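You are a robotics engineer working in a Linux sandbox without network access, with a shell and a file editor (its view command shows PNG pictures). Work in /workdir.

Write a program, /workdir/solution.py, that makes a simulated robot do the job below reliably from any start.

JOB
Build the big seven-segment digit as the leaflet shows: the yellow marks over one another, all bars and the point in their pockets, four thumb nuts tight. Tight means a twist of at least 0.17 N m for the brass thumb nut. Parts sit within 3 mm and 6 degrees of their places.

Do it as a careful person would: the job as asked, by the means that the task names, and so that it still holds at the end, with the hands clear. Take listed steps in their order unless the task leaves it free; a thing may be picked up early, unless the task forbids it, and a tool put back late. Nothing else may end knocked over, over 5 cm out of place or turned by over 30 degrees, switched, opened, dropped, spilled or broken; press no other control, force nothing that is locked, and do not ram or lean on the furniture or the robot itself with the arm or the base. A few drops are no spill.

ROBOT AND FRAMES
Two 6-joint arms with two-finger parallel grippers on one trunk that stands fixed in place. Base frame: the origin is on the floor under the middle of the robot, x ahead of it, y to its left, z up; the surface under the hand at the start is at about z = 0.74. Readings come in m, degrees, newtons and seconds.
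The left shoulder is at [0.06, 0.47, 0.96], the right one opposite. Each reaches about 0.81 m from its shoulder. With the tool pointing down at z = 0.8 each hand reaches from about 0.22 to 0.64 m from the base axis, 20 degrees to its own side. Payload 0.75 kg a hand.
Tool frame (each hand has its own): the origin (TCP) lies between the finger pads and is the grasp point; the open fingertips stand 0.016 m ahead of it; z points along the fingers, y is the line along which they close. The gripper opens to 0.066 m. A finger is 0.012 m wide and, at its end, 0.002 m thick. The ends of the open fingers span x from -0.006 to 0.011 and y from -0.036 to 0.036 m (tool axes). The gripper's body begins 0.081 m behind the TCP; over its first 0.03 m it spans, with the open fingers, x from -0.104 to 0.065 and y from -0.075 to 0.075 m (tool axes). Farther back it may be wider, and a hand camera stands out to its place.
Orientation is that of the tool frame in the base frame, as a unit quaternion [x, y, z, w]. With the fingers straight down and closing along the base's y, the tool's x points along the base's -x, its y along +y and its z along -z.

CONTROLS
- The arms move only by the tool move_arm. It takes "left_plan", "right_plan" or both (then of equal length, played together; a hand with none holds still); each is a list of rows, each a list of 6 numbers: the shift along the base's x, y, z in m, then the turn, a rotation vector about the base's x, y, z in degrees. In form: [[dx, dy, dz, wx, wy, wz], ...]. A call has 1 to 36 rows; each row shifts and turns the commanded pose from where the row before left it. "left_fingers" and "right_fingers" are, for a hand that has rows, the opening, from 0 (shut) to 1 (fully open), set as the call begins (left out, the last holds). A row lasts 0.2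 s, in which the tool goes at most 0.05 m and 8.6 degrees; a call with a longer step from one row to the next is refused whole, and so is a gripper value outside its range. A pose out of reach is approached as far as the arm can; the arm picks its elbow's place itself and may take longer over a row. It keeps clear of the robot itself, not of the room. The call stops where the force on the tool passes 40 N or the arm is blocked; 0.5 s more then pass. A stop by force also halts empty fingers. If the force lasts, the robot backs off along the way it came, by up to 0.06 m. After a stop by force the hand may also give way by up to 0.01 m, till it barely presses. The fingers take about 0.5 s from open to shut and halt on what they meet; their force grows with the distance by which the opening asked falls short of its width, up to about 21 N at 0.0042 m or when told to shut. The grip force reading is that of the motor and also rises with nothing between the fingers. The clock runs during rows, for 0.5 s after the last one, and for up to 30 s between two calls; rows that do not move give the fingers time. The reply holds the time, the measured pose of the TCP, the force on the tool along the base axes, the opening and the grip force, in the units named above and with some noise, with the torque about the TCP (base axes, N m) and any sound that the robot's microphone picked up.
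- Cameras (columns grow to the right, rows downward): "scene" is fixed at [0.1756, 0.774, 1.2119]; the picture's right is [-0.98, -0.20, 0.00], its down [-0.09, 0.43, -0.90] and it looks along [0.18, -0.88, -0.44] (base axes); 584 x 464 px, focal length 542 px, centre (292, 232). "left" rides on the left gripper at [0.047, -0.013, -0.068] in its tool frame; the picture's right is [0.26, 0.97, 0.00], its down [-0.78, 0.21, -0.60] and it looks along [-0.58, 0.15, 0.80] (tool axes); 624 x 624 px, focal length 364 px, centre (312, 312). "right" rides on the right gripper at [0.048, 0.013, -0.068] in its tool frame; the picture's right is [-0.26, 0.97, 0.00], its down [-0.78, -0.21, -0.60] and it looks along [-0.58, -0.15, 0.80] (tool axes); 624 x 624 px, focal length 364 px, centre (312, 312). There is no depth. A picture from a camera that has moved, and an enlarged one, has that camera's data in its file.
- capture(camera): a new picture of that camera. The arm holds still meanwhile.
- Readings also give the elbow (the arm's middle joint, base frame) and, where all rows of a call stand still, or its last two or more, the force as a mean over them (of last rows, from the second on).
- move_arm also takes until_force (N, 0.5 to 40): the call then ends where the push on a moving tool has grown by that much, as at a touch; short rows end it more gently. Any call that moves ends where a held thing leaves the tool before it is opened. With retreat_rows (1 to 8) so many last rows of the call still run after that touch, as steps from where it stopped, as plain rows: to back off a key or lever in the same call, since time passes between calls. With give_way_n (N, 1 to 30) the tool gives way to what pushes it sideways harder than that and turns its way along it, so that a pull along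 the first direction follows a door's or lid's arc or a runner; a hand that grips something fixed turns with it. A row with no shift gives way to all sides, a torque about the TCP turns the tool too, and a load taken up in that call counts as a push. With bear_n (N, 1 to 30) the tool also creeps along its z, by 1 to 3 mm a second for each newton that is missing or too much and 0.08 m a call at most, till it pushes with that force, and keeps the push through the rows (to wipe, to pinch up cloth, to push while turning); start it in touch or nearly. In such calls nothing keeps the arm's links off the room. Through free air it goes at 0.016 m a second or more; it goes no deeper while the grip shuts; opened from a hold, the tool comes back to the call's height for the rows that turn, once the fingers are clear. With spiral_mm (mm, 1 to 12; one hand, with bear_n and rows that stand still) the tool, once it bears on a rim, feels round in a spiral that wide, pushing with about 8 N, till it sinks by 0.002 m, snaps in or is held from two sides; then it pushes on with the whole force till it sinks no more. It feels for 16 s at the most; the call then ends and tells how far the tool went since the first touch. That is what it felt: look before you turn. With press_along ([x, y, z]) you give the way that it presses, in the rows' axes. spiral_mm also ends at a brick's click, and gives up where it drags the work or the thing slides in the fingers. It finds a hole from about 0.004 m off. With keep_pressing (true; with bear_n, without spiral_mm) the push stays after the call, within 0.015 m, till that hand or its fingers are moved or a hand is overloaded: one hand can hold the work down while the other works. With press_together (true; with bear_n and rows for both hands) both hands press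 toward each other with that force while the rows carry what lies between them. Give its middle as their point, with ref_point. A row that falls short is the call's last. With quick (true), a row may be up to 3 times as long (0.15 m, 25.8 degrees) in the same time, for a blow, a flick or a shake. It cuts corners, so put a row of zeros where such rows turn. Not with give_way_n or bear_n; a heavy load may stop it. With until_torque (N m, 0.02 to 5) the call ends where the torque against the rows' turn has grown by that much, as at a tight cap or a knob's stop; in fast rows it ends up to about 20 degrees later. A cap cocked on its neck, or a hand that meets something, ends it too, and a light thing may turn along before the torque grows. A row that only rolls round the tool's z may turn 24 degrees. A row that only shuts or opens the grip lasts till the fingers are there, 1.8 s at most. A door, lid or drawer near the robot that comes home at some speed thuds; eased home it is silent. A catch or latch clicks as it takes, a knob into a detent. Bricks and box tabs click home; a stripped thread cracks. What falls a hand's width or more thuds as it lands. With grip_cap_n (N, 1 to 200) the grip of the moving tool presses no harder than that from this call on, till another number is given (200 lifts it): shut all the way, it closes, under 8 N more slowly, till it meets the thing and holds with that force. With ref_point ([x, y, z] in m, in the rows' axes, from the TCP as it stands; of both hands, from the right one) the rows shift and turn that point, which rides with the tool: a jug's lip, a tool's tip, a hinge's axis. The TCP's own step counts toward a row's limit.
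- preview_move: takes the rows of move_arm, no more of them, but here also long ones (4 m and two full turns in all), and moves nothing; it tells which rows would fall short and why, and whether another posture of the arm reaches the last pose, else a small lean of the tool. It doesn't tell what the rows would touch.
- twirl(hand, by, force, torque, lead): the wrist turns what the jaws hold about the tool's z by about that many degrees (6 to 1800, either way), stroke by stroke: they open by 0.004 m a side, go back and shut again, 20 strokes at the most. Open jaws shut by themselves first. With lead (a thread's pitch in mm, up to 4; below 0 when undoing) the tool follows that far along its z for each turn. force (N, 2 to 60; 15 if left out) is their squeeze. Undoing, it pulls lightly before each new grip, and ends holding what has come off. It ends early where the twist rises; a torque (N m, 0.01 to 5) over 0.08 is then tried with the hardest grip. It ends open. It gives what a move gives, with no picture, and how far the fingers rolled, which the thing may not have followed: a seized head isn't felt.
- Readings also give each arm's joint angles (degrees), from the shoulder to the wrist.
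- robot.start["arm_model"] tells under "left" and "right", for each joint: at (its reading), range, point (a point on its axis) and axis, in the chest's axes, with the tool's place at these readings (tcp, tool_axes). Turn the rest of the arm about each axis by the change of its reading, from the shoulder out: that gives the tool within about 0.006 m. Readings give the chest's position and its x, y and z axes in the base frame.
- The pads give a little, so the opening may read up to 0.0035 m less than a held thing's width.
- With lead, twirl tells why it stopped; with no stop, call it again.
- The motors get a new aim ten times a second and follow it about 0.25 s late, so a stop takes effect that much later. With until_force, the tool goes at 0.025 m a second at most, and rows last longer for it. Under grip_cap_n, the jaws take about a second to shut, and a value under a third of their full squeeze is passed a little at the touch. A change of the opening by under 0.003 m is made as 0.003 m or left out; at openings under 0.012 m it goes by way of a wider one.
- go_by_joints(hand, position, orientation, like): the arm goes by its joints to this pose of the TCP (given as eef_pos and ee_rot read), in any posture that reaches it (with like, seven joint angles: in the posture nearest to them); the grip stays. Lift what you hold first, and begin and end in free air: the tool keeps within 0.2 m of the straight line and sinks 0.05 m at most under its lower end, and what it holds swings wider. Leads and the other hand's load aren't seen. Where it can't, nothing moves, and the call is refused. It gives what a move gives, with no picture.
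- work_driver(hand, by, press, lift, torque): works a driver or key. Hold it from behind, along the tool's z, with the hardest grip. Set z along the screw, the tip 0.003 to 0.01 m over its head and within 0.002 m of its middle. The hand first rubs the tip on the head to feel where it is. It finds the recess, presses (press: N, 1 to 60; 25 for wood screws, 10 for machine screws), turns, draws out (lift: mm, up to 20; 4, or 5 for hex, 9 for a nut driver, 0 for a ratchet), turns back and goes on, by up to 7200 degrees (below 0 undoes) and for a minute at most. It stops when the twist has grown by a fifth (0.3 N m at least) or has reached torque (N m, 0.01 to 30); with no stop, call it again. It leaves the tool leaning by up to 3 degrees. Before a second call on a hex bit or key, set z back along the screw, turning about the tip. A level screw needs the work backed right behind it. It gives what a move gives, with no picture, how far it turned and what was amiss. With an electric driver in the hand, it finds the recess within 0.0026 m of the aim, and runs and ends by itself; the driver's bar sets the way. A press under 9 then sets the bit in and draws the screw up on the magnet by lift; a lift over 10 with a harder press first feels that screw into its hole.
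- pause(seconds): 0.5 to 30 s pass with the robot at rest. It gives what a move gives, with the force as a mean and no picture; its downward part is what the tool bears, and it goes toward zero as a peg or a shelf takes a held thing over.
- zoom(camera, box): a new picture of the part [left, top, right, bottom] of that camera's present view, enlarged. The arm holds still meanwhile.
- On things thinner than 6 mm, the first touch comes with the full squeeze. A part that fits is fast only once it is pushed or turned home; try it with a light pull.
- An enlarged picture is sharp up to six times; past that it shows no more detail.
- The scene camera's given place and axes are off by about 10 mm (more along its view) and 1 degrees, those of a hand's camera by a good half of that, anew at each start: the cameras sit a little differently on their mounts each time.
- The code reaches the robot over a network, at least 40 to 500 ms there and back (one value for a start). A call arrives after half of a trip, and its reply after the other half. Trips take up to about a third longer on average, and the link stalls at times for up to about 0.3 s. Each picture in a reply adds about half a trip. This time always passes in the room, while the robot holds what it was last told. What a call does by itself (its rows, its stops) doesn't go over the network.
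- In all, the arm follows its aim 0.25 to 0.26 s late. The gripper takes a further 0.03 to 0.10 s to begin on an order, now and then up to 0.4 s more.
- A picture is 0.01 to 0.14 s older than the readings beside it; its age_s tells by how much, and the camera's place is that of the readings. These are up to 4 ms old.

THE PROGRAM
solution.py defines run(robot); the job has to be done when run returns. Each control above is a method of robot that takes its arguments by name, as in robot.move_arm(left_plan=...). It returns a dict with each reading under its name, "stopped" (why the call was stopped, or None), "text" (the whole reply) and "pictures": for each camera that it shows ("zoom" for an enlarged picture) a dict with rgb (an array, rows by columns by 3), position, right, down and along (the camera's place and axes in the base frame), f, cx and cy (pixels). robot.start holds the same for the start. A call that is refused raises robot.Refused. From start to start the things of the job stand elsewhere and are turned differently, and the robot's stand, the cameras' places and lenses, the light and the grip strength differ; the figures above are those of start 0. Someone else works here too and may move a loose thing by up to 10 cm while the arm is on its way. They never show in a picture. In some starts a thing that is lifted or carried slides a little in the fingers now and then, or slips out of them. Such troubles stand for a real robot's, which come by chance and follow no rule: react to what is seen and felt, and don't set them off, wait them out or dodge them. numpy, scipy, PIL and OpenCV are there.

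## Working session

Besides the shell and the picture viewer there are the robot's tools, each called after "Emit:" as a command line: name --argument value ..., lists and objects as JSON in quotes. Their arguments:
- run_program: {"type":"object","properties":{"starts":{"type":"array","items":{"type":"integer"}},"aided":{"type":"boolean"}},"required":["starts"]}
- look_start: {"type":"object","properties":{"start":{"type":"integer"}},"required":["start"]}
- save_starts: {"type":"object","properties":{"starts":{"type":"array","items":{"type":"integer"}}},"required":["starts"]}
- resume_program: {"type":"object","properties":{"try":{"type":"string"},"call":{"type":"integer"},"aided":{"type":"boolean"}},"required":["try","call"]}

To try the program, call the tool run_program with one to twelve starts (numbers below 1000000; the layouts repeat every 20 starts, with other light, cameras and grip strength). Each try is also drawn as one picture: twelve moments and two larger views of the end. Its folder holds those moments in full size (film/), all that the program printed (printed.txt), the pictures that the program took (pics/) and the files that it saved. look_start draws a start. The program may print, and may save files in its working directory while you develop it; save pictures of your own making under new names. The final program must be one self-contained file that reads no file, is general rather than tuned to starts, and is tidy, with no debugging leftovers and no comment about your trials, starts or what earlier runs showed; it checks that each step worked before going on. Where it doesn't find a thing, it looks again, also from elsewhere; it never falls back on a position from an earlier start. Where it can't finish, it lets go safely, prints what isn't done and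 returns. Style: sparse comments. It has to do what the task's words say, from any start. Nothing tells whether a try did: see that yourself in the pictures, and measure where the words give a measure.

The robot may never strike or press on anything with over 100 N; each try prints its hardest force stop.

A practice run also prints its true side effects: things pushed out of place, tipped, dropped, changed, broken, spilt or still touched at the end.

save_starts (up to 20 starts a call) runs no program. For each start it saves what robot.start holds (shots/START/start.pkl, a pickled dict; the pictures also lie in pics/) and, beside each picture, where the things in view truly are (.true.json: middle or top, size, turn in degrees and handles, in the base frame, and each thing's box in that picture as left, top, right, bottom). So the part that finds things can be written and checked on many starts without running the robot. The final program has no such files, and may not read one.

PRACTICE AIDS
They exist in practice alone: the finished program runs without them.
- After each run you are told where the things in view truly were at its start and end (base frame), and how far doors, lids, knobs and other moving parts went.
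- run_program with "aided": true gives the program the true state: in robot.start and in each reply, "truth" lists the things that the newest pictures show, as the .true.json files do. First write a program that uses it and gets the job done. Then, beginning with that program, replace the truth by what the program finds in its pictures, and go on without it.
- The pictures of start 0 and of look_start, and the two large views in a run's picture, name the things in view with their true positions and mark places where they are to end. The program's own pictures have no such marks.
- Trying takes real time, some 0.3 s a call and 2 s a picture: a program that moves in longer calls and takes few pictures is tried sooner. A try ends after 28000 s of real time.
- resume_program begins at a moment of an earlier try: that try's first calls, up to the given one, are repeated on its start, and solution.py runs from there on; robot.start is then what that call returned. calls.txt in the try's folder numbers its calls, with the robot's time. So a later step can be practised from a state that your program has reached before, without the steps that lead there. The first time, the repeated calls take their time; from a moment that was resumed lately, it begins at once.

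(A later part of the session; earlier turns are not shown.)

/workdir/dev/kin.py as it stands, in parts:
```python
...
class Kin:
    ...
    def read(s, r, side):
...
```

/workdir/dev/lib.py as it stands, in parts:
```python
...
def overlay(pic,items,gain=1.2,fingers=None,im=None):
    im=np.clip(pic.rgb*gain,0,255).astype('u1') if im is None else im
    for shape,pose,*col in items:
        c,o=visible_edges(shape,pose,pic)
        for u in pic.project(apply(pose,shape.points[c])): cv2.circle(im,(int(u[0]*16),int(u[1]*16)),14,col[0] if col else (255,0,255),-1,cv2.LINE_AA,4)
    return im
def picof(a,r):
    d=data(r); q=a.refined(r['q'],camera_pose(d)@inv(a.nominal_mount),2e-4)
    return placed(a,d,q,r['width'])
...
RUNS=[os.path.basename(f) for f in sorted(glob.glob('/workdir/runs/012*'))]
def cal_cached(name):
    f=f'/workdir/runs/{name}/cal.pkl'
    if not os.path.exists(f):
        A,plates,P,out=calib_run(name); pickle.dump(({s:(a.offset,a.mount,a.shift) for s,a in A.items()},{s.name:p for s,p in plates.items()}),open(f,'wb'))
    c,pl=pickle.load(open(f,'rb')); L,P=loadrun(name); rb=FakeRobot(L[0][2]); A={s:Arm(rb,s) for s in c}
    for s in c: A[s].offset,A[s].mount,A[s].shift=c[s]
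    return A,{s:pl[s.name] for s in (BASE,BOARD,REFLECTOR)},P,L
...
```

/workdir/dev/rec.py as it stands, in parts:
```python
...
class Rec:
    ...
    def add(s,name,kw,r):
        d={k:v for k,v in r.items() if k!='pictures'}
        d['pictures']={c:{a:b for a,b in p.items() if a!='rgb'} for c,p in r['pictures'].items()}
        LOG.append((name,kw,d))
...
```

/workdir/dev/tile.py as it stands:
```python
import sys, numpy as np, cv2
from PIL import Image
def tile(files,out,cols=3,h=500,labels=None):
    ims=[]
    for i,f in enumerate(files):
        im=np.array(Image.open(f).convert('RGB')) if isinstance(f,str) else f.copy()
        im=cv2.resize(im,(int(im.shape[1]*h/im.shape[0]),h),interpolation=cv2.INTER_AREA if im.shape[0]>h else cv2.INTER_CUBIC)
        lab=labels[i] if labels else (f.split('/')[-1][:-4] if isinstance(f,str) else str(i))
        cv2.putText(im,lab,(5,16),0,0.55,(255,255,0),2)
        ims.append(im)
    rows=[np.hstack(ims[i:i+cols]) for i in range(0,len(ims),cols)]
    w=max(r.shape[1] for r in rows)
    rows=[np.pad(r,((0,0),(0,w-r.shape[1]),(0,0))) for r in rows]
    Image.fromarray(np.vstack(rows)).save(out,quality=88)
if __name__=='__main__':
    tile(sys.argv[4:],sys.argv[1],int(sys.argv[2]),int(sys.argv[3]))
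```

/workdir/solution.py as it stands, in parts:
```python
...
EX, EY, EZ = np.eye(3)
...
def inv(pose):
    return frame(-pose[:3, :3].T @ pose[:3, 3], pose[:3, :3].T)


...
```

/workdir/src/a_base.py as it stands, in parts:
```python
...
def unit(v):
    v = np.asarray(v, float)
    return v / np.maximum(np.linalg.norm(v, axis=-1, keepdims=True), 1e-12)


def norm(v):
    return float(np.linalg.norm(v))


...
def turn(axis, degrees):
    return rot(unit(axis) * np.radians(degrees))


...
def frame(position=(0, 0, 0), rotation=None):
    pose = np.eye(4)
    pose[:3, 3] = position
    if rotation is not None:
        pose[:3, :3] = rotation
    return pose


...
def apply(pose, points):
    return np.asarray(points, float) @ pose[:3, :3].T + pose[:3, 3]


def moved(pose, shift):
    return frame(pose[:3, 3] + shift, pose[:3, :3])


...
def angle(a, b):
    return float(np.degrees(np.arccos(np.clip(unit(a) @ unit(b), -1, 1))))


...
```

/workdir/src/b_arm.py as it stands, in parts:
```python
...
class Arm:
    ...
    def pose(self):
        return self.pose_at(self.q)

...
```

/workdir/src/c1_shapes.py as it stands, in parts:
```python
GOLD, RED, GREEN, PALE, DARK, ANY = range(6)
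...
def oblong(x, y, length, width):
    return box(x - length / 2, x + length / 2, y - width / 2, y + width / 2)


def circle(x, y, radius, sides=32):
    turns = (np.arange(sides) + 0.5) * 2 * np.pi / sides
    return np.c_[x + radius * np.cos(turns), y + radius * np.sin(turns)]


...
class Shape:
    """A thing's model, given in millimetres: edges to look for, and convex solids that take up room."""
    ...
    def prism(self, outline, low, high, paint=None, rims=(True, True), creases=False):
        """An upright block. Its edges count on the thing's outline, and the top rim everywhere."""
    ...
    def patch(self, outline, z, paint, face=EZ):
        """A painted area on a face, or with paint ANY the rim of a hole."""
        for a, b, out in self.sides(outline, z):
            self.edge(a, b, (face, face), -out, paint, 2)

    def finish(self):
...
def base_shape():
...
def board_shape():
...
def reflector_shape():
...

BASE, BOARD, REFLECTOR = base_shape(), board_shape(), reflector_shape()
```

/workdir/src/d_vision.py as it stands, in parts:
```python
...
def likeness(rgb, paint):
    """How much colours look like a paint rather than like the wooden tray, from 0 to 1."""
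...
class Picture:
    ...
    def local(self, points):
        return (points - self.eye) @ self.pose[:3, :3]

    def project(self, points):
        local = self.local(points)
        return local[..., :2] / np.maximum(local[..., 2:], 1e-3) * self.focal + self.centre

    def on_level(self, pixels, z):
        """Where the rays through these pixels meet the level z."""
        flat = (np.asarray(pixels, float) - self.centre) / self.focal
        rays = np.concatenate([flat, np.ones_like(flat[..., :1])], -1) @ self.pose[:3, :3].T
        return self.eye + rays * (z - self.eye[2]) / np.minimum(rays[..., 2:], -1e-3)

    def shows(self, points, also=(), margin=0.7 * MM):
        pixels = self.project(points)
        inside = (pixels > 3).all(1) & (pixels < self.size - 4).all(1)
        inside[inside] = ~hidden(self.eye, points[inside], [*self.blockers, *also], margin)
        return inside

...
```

View /workdir/view/a.jpg

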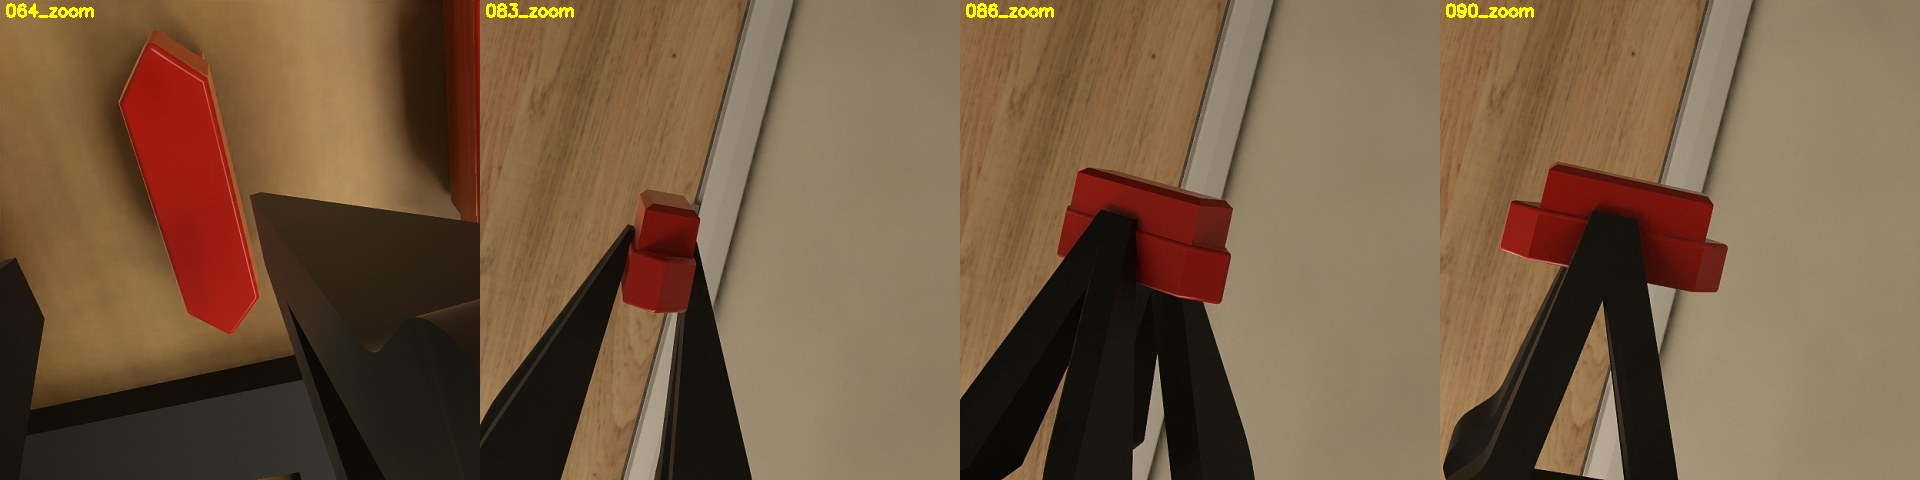

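```bash
cd /workdir; python3 - <<'E'
s=open('src/c1_shapes.py').read()
s=s.replace('''BASE, BOARD, REFLECTOR = base_shape(), board_shape(), reflector_shape()
''','''def ring_shape(name, paint, radius, sides, height, bore):
    shape = Shape(name, paint, 1.5)
    shape.prism(circle(0, 0, radius, sides), 0, height, creases=True)
    shape.patch(circle(0, 0, bore, 20), height, ANY)
    shape.patch(circle(0, 0, bore, 20), 0, ANY, -EZ)
    return shape.finish()


def bar_shape():
    shape = Shape('bar', RED, 2)
    head = np.array([(-26, 0), (-19, -7), (19, -7), (26, 0), (19, 7), (-19, 7)]) * (0.993, 0.98)
    shape.prism(head, 10, 21.8, creases=True)
    shape.prism(oblong(0, 0, 38, 12), 1, 10, rims=(True, False), creases=True)
    return shape.finish()


def point_shape():
    shape = Shape('point', RED, 1.5)
    shape.prism(circle(0, 0, 7), 10, 21.8, creases=True)
    shape.prism(circle(0, 0, 5), 1, 10, rims=(True, False), creases=True)
    return shape.finish()


BASE, BOARD, REFLECTOR = base_shape(), board_shape(), reflector_shape()
SPACER, NUT = ring_shape('spacer', PALE, 7.5, 32, 20, 3.35), ring_shape('nut', GOLD, 12.5, 12, 15, 3.25)
BAR, POINT = bar_shape(), point_shape()
''')
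open('src/c1_shapes.py','w').write(s)
E
cat > src/f_parts.py <<'E'


def postures(shape):
    """Orientations in which a small part may be found; the upright ones come first."""
    def around(tilt, axis, span, step):
        return [turn(EZ, yaw) @ turn(axis, tilt) for yaw in range(0, span, step)]
    if shape is SPACER:
        return [np.eye(3)] + around(90, EY, 180, 15) + around(50, EY, 360, 30)
    if shape is NUT:
        return around(0, EY, 30, 10) + around(90, EY, 180, 20) + around(55, EY, 360, 20) + around(25, EY, 360, 30)
    if shape is POINT:
        return [np.eye(3), turn(EY, 180)] + around(85, EY, 360, 20)
    return around(0, EX, 180, 8) + around(180, EX, 180, 12) + around(88, EX, 360, 12)


def resting(shape, rotation, middle, floor):
    """The pose with the shape's middle over this place and its lowest corner on the floor."""
    lowest = ((shape.corners - shape.middle) @ rotation[2]).min()
    return frame(np.r_[middle[:2], floor - lowest] - rotation @ shape.middle, rotation)


class PaintMap:
    """A picture's likeness to one paint, at a coarse scale, for matching silhouettes."""

    def __init__(self, picture, paint, distance):
        self.picture, self.zoom = picture, min(1.0, 1500 * distance / picture.focal)
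        small = cv2.resize(picture.rgb, None, fx=self.zoom, fy=self.zoom, interpolation=cv2.INTER_AREA)
        self.map = np.pad(likeness(cv2.GaussianBlur(small, (3, 3), 0.6), paint), self.BORDER).astype(np.float32)

    BORDER = 120

    def pixels(self, points):
        return (self.picture.project(points) + 0.5) * self.zoom - 0.5 + self.BORDER

    def source(self, pixel):
        return (np.asarray(pixel) - self.BORDER + 0.5) / self.zoom - 0.5

    def stencil(self, shape, pose):
        hulls = [cv2.convexHull(self.pixels(apply(pose, hull)).astype(np.float32))[:, 0] for hull in shape.hulls]
        low = np.concatenate(hulls).min(0).astype(int) - 4
        size = np.minimum(np.concatenate(hulls).max(0).astype(int) + 6 - low, 200)
        mask = np.zeros(size[::-1], np.uint8)
        for hull in hulls:
            cv2.fillConvexPoly(mask, ((hull - low) * 8).astype(np.int32), 1, shift=3)
        return low, mask

    def window(self, low, mask, slack=0):
        (left, top), (height, width) = low - slack, np.array(mask.shape) + 2 * slack
        part = self.map[max(top, 0):top + height, max(left, 0):left + width]
        return part if part.shape == (height, width) else np.zeros((height, width), np.float32)

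    def match(self, shape, pose, slack=0):
        """How well the silhouette covers paint and only paint, and the pose moved to where it does so best."""
        low, mask = self.stencil(shape, pose)
        rim = cv2.dilate(mask, np.ones((7, 7), np.uint8)) - cv2.dilate(mask, np.ones((3, 3), np.uint8))
        template = (mask / max(mask.sum(), 1) - 0.8 * rim / max(rim.sum(), 1)).astype(np.float32)
        _, score, _, where = cv2.minMaxLoc(cv2.matchTemplate(self.window(low, mask, slack), template, cv2.TM_CCORR))
        middle = apply(pose, shape.middle)
        return score, moved(pose, self.picture.on_level(self.source(self.pixels(middle) + where - slack), middle[2]) - middle)

    def erase(self, shape, pose):
        low, mask = self.stencil(shape, pose)
        self.window(low, mask)[cv2.dilate(mask, np.ones((5, 5), np.uint8)) > 0] = 0


def about_middle(shape, pictures, guess, spread, reaches, **options):
    return Fit(shape, pictures, guess, spread, reaches, **options)


def identify(paints, shapes, seed, floor):
    """The best fit of any of these shapes, in any posture, near the seed."""
    picture, guesses = paints.picture, []
    for shape in shapes:
        for rotation in postures(shape):
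            guess = resting(shape, rotation, seed, floor)
            middle = apply(guess, shape.middle)
            guess = moved(guess, picture.on_level(picture.project(seed), middle[2]) - middle)
            score, guess = paints.match(shape, guess, 24 if shape is BAR else 10)
            guesses.append((score + 0.1 * (rotation[2, 2] > 0.99), shape, guess))
    guesses.sort(key=lambda entry: -entry[0])
    upright = [entry for entry in guesses if entry[2][2, 2] > 0.99][:3]
    best = None
    for score, shape, guess in upright + [entry for entry in guesses[:7] if entry[2][2, 2] < 0.99]:
        if score < 0.3:
            continue
        tilt = 1.5 if guess[2, 2] > 0.99 else 10
        fit = Fit(shape, [picture], guess, (6, 6, 4, tilt, tilt, 10), (2.5, 1.5, 0.8, 0.4, 0.25))
        fit.cover = paints.match(shape, fit.pose)[0]
        fit.merit = fit.support + 0.6 * fit.cover + 0.06 * (tilt < 2)
        if best is None or fit.merit > best.merit:
            best = fit
    return best


def parts_in(picture, shapes, floor_at, wanted):
    """Fits of the small parts of these shapes, all of one paint, at places for which wanted() holds."""
    distance = (picture.eye[2] - TRAY) / max(-unit(picture.on_level(picture.size * (0.5, 0.3), TRAY) - picture.eye)[2], 0.4)
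    paints, found = PaintMap(picture, shapes[0].paint, distance), []
    tried = np.zeros(paints.map.shape, np.uint8)
    for _ in range(40):
        solid = cv2.morphologyEx((paints.map > 0.5).astype(np.uint8), cv2.MORPH_CLOSE, np.ones((3, 3), np.uint8))
        _, labels, stats, _ = cv2.connectedComponentsWithStats(solid)
        depth = cv2.distanceTransform(solid, cv2.DIST_L2, 3) * (tried == 0)
        _, thickness, _, pixel = cv2.minMaxLoc(depth)
        if thickness < 2:
            break
        seed = picture.on_level(paints.source(pixel), TRAY + 0.012)
        seed = picture.on_level(paints.source(pixel), floor_at(seed) + 0.012)
        pixel_size = picture.local(seed)[2] / picture.focal / paints.zoom
        label = labels[pixel[::-1]]
        cv2.circle(tried, pixel, int(np.clip(0.011 / pixel_size, 3, 60)), 1, -1)
        if stats[label, cv2.CC_STAT_AREA] * pixel_size ** 2 > 0.004 or not wanted(seed):
            tried[labels == label] = 1
            continue
        fit = identify(paints, shapes, seed, floor_at(seed))
        if fit and fit.support > 0.45 and fit.cover > 0.35 and fit.matches > 15:
            found.append(fit)
            paints.erase(fit.shape, fit.pose)
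    return found
E
cd dev; cat >> lib.py <<'E'
KIND={'white spacer':SPACER,'brass thumb nut':NUT,'red segment bar':BAR,'red decimal point':POINT}
BASES={0:(.385,-.08),2:(.385,-.08),1:(.385,.02),13:(.385,.02),8:(.385,-.03),5:(.435,-.13),7:(.435,-.03),9:(.435,-.03),16:(.435,-.03),11:(.435,.02),18:(.435,.02),3:(.485,-.03),4:(.485,-.03),6:(.485,-.03),14:(.485,-.03),17:(.485,-.03),12:(.485,-.08),15:(.485,-.08),19:(.485,-.08),10:(.535,-.08)}
def truth_parts(L,name,base):
    b=BASES[int(name.split('start')[1])%20]; M=base@inv(frame((*b,.749))); out=[]
    for n,k,r in L:
        for t in r.get('truth',[]):
            if t['name'] in KIND:
                p=apply(M,t['centre'])
                if not any(norm(p-o[1])<.004 for o in out): out.append((KIND[t['name']],p,t['tilt'],t['yaw']))
    return out
E
cat > v6.py <<'E'
from lib import *
ims=[]; t0=time.time()
for n in RUNS:
    A,plates,P,L=cal_cached(n); base=plates[BASE]; TP=truth_parts(L,n,base)
    def floor_at(p):
        l=apply(inv(base),p); return TRAY if abs(l[0])<.125 and abs(l[1])<.385 else TABLE
    def wanted(p):
        l=apply(inv(base),p); return p[0]>.17 and l[0]<.2 and abs(l[1])<.55 and not any((abs(apply(inv(T),p)[:2])<(.108,.064)).all() for T in plates.values())
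    for r in [r for r in P if r['tag']=='survey']:
        p=picof(A[r['side']],r); F=[]
        for shapes in ((SPACER,),(NUT,),(BAR,POINT)): F+=parts_in(p,shapes,floor_at,wanted)
        o=[]; hit=set()
        for f in F:
            m=apply(f.pose,f.shape.middle); k=int(np.argmin([norm(t[1]-m) for t in TP])); t=TP[k]; e=norm((t[1]-m)[:2])*1000; tl=angle(f.pose[:3,2],EZ)
            if f.shape in (SPACER,NUT): tl=min(tl,180-tl)
            if e<8: hit.add(k)
            if e>3.5 or t[0] is not f.shape or abs(tl-t[2])>8: o.append(f'{f.shape.name} e{e:.0f} tilt{tl:.0f}/{t[2]} s{f.support:.2f} c{f.cover:.2f} n{f.matches:.0f}')
        miss=[t[0].name+str(t[2]) for k,t in enumerate(TP) if k not in hit and p.shows(t[1]+np.array([[0,0,0],[.012,0,0],[-.012,0,0],[0,.012,0],[0,-.012,0]])).all()]
        print(n[9:],r['side'][0],len(F),'min s %.2f c %.2f'%(min([f.support for f in F]+[1]),min([f.cover for f in F]+[1])),o,'MISS' if miss else '',miss or '')
        if o or miss: ims.append(overlay(p,[(f.shape,f.pose,(0,255,255) if f.shape.paint==RED else (255,0,255)) for f in F],1)[:460])
print(time.time()-t0); tile(ims[:9],'../view/a.jpg',3,460)
E
python3 v6.py | cut -c1-260
```

```text
110 l 13 min s 0.46 c 0.40 ['spacer e93 tilt80/0 s0.59 c0.72 n26', 'spacer e83 tilt85/0 s0.53 c0.69 n29', 'spacer e85 tilt82/0 s0.55 c0.57 n31', 'spacer e68 tilt66/27 s0.46 c0.70 n43', 'nut e5 tilt84/54 s0.75 c0.83 n67', 'nut e9 tilt2/0 s0.84 c0.82 n91', 'poin
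110 l 7 min s 0.56 c 0.65 ['spacer e75 tilt89/27 s0.63 c0.65 n28', 'nut e4 tilt4/0 s0.98 c0.89 n102', 'nut e6 tilt5/54 s0.56 c0.81 n59', 'nut e2 tilt13/27 s0.73 c0.88 n64']  
110 l 5 min s 0.78 c 0.66 ['nut e1 tilt2/27 s0.78 c0.84 n69', 'nut e3 tilt21/54 s0.80 c0.88 n71', 'nut e7 tilt5/0 s0.98 c0.89 n100']  
110 r 8 min s 0.82 c 0.96 ['bar e5 tilt2/0 s0.96 c0.97 n86', 'point e7 tilt1/0 s0.93 c0.96 n74']  
110 r 5 min s 0.91 c 0.41 ['point e4 tilt1/0 s0.94 c0.97 n69']  
110 r 5 min s 0.94 c 0.79 []  
135 l 11 min s 0.49 c 0.38 ['spacer e139 tilt86/0 s0.56 c0.68 n27', 'spacer e119 tilt81/0 s0.50 c0.63 n28', 'spacer e112 tilt76/0 s0.51 c0.63 n29', 'spacer e68 tilt41/0 s0.54 c0.71 n28', 'nut e5 tilt27/0 s0.82 c0.91 n72', 'nut e61 tilt1/0 s0.88 c0.82 n95', 'nu
135 l 10 min s 0.45 c 0.68 ['spacer e74 tilt76/0 s0.65 c0.77 n24', 'spacer e58 tilt78/0 s0.53 c0.68 n28', 'spacer e98 tilt77/0 s0.45 c0.71 n39', 'nut e63 tilt4/0 s0.92 c0.89 n95', 'nut e64 tilt4/0 s0.94 c0.88 n92']  
135 l 6 min s 0.81 c 0.82 ['nut e64 tilt2/0 s0.81 c0.85 n87']  
135 r 8 min s 0.82 c 0.97 ['point e7 tilt2/0 s0.97 c0.97 n78']  
135 r 6 min s 0.83 c 0.83 []  
135 r 7 min s 0.84 c 0.88 ['bar e4 tilt4/0 s0.97 c0.93 n84']  
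21 l 14 min s 0.53 c 0.45 ['spacer e91 tilt86/90 s0.55 c0.70 n27', 'spacer e77 tilt89/90 s0.53 c0.81 n30', 'spacer e60 tilt75/90 s0.53 c0.81 n29', 'spacer e86 tilt58/0 s0.66 c0.72 n26', 'nut e59 tilt3/0 s0.80 c0.85 n86', 'nut e68 tilt2/0 s0.84 c0.81 n94', 'nut
21 l 10 min s 0.46 c 0.41 ['spacer e255 tilt52/0 s0.54 c0.41 n30', 'spacer e88 tilt86/0 s0.53 c0.69 n32', 'spacer e107 tilt85/0 s0.50 c0.71 n28', 'spacer e126 tilt80/0 s0.50 c0.84 n27', 'spacer e149 tilt76/0 s0.53 c0.70 n29', 'spacer e176 tilt77/0 s0.46 c0.73 
21 l 9 min s 0.47 c 0.41 ['spacer e246 tilt2/0 s0.47 c0.51 n43', 'spacer e4 tilt8/0 s0.49 c0.49 n23', 'spacer e253 tilt59/0 s0.48 c0.41 n35', 'spacer e233 tilt65/0 s0.53 c0.49 n49', 'nut e57 tilt3/0 s0.95 c0.89 n91', 'nut e65 tilt4/0 s0.80 c0.88 n87']  
21 r 10 min s 0.55 c 0.42 ['spacer e210 tilt52/0 s0.84 c0.42 n43', 'spacer e193 tilt52/0 s0.55 c0.65 n17', 'bar e6 tilt1/0 s0.85 c0.98 n106', 'bar e6 tilt1/0 s0.84 c0.96 n77', 'point e10 tilt1/0 s0.95 c0.96 n76'] MISS ['point0']
21 r 6 min s 0.72 c 0.87 ['point e4 tilt1/0 s0.97 c0.97 n68']  
21 r 7 min s 0.81 c 0.75 ['point e6 tilt2/0 s0.93 c0.94 n50', 'bar e4 tilt6/0 s0.86 c0.75 n38']  
42 l 9 min s 0.52 c 0.42 ['spacer e191 tilt77/90 s0.52 c0.55 n34', 'nut e2 tilt87/55 s0.59 c0.74 n35', 'nut e65 tilt1/90 s0.82 c0.77 n89', 'nut e69 tilt0/90 s0.81 c0.81 n87', 'nut e158 tilt57/90 s0.66 c0.42 n25']  
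42 l 8 min s 0.46 c 0.54 ['spacer e152 tilt46/90 s0.46 c0.54 n42', 'spacer e75 tilt86/55 s0.60 c0.75 n27', 'spacer e76 tilt81/90 s0.52 c0.68 n29', 'spacer e1 tilt82/90 s0.86 c0.96 n80', 'spacer e111 tilt58/90 s0.58 c0.69 n25', 'nut e67 tilt11/90 s0.94 c0.88 n8
42 l 8 min s 0.72 c 0.45 ['nut e1 tilt3/55 s0.72 c0.88 n64', 'nut e67 tilt3/90 s0.89 c0.90 n92', 'nut e71 tilt4/90 s0.87 c0.85 n66']  
42 r 8 min s 0.83 c 0.95 ['point e7 tilt1/0 s0.98 c0.95 n78']  
42 r 6 min s 0.81 c 0.69 []  
42 r 6 min s 0.54 c 0.44 ['point e14 tilt84/0 s0.54 c0.44 n23']  
63 l 13 20 mis 0.9 24.9 | 1.1 2.5 off [ 0.02  0.2  -0.14 -0.95 -1.46  1.05] cam [ 2.56 -4.92  3.7   0.08  0.3  -0.06] sh [0.   0.   0.85]
63 r 16 20 mis 0.8 35.9 | 0.7 2.5 off [ 0.27  0.16 -0.37 -0.31 -0.49 -1.56] cam [ 10.15   0.06 -10.41   0.26  -0.66  -0.15] sh [ 5.94  1.21 -0.15]
     ('base', [493.2, -27.6, 749.0], [0.0, -0.0, 0.2]) ('lamp', [492.5, 128.3, 757.1], [-0.07, 0.0, 0.23]) ('refl', [493.7, -182.5, 749.2], [0.01, -0.01, 0.19])
63 l 15 min s 0.46 c 0.42 ['spacer e126 tilt58/0 s0.46 c0.68 n34', 'spacer e98 tilt85/0 s0.57 c0.66 n32', 'spacer e93 tilt85/0 s0.54 c0.67 n30', 'spacer e92 tilt62/0 s0.53 c0.68 n30', 'spacer e244 tilt58/0 s0.51 c0.42 n18', 'spacer e115 tilt82/0 s0.52 c0.62 n2
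63 l 10 min s 0.45 c 0.41 ['spacer e89 tilt68/0 s0.45 c0.78 n36', 'spacer e95 tilt84/52 s0.53 c0.82 n30', 'spacer e72 tilt90/52 s0.54 c0.70 n30', 'spacer e110 tilt69/52 s0.61 c0.76 n28', 'spacer e83 tilt84/52 s0.52 c0.75 n28', 'spacer e76 tilt84/52 s0.51 c0.76
63 l 8 min s 0.56 c 0.59 ['spacer e197 tilt69/52 s0.66 c0.59 n35', 'spacer e208 tilt69/52 s0.56 c0.74 n31', 'nut e62 tilt7/0 s0.96 c0.84 n76', 'nut e5 tilt6/52 s0.73 c0.85 n76']  
63 r 9 min s 0.58 c 0.41 ['spacer e164 tilt37/0 s0.58 c0.41 n20', 'bar e4 tilt1/0 s0.89 c0.98 n112', 'point e7 tilt1/0 s0.94 c0.96 n75']  
63 r 7 min s 0.54 c 0.39 ['bar e3 tilt8/0 s0.80 c0.67 n34', 'point e14 tilt4/0 s0.68 c0.49 n23', 'point e9 tilt81/0 s0.54 c0.39 n20']  
63 r 7 min s 0.85 c 0.49 ['point e5 tilt1/0 s0.91 c0.96 n67', 'point e17 tilt166/0 s0.85 c0.49 n30']  
84 l 16 20 mis 1.3 9.9 | 1.0 3.8 off [-0.02  0.13 -0.11  1.75 -2.15 -3.05] cam [-0.73  2.11 -4.56 -0.35  0.05  0.34] sh [0.   0.   1.13]
84 r 14 20 mis 1.6 23.8 | 1.7 5.4 off [ 0.86  0.42 -0.55 -5.83  0.52 -1.21] cam [ 1.5   0.32  3.82  0.42 -0.11 -0.15] sh [-3.75  4.77 -1.69]
     ('base', [487.9, -35.5, 749.0], [0.0, 0.0, -0.62]) ('lamp', [409.6, 117.9, 756.9], [11.19, -0.33, -178.0]) ('refl', [486.1, -190.5, 748.3], [0.08, 0.06, -0.62])
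84 l 11 min s 0.46 c 0.41 ['spacer e104 tilt80/0 s0.57 c0.70 n26', 'spacer e184 tilt42/0 s0.47 c0.49 n20', 'spacer e273 tilt49/0 s0.55 c0.50 n37', 'nut e4 tilt18/0 s0.86 c0.86 n76', 'nut e4 tilt3/0 s0.84 c0.84 n87', 'nut e62 tilt2/0 s0.86 c0.78 n93', 'point e1
84 l 8 min s 0.45 c 0.56 ['spacer e62 tilt84/90 s0.55 c0.56 n31', 'spacer e59 tilt87/90 s0.55 c0.71 n31', 'spacer e64 tilt77/90 s0.52 c0.80 n28', 'spacer e139 tilt60/90 s0.45 c0.68 n37', 'nut e56 tilt3/0 s0.94 c0.86 n86']  
84 l 7 min s 0.52 c 0.72 ['spacer e11 tilt40/0 s0.52 c0.72 n41', 'nut e60 tilt4/0 s0.79 c0.85 n86']  
84 r 8 min s 0.80 c 0.88 ['bar e4 tilt1/0 s0.85 c0.95 n76', 'point e8 tilt2/0 s0.82 c0.88 n64'] MISS ['point0']
84 r 5 min s 0.56 c 0.61 ['point e15 tilt9/0 s0.56 c0.61 n25']  
84 r 5 min s 0.65 c 0.53 ['bar e5 tilt5/0 s0.76 c0.53 n41', 'point e18 tilt1/0 s0.65 c0.59 n32']  
65.18635940551758
```

View /workdir/view/a.jpg

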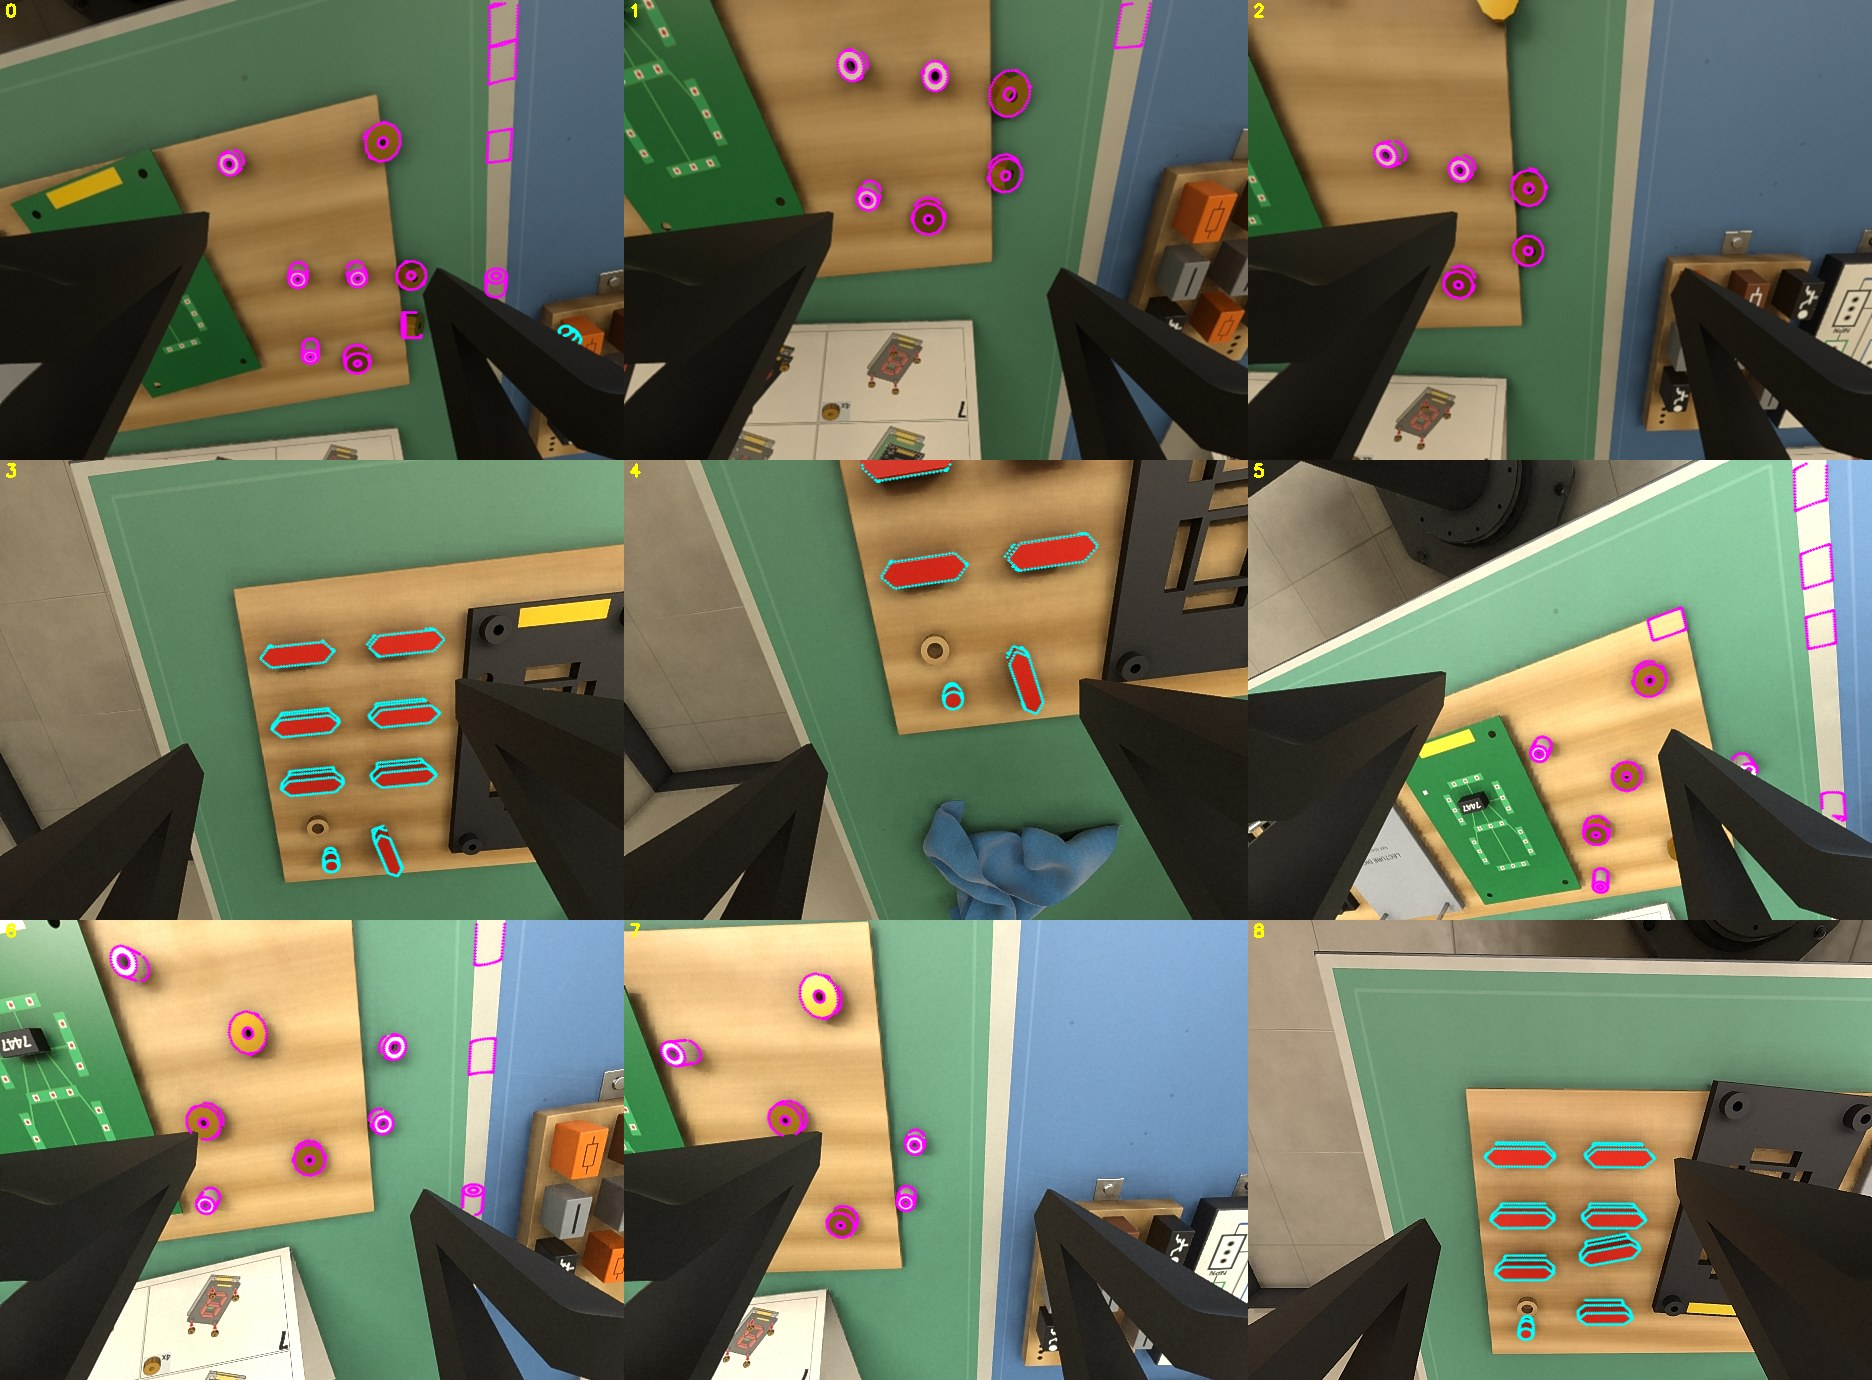

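```bash
cd /workdir && ls && wc -l src/*.py dev/*.py
```

```text
dev
pics
runs
shots
solution.py
src
start0
view
   82 src/a_base.py
  137 src/b_arm.py
  152 src/c1_shapes.py
   18 src/c2_hand.py
  147 src/d_vision.py
   91 src/e_plates.py
  119 src/f_parts.py
   28 dev/dims.py
   80 dev/edge0.py
   22 dev/geo.py
   36 dev/head.py
   62 dev/kin.py
   69 dev/lib.py
   18 dev/m1.py
   13 dev/m10.py
    9 dev/m11.py
   17 dev/m12.py
   26 dev/m2.py
   31 dev/m3.py
   11 dev/m4.py
   18 dev/m5.py
   10 dev/m6.py
   17 dev/m7.py
   16 dev/m8.py
   22 dev/m9.py
   22 dev/plot.py
   20 dev/rec.py
   17 dev/sheet.py
   16 dev/tile.py
   13 dev/v1.py
   12 dev/v2.py
    4 dev/v3.py
   37 dev/v4.py
    9 dev/v5.py
   21 dev/v6.py
   22 dev/x2.py
   41 dev/x3.py
   16 dev/x4.py
   10 dev/x5.py
   14 dev/x6.py
   23 dev/x7.py
   37 dev/x8.py
 1585 total
```

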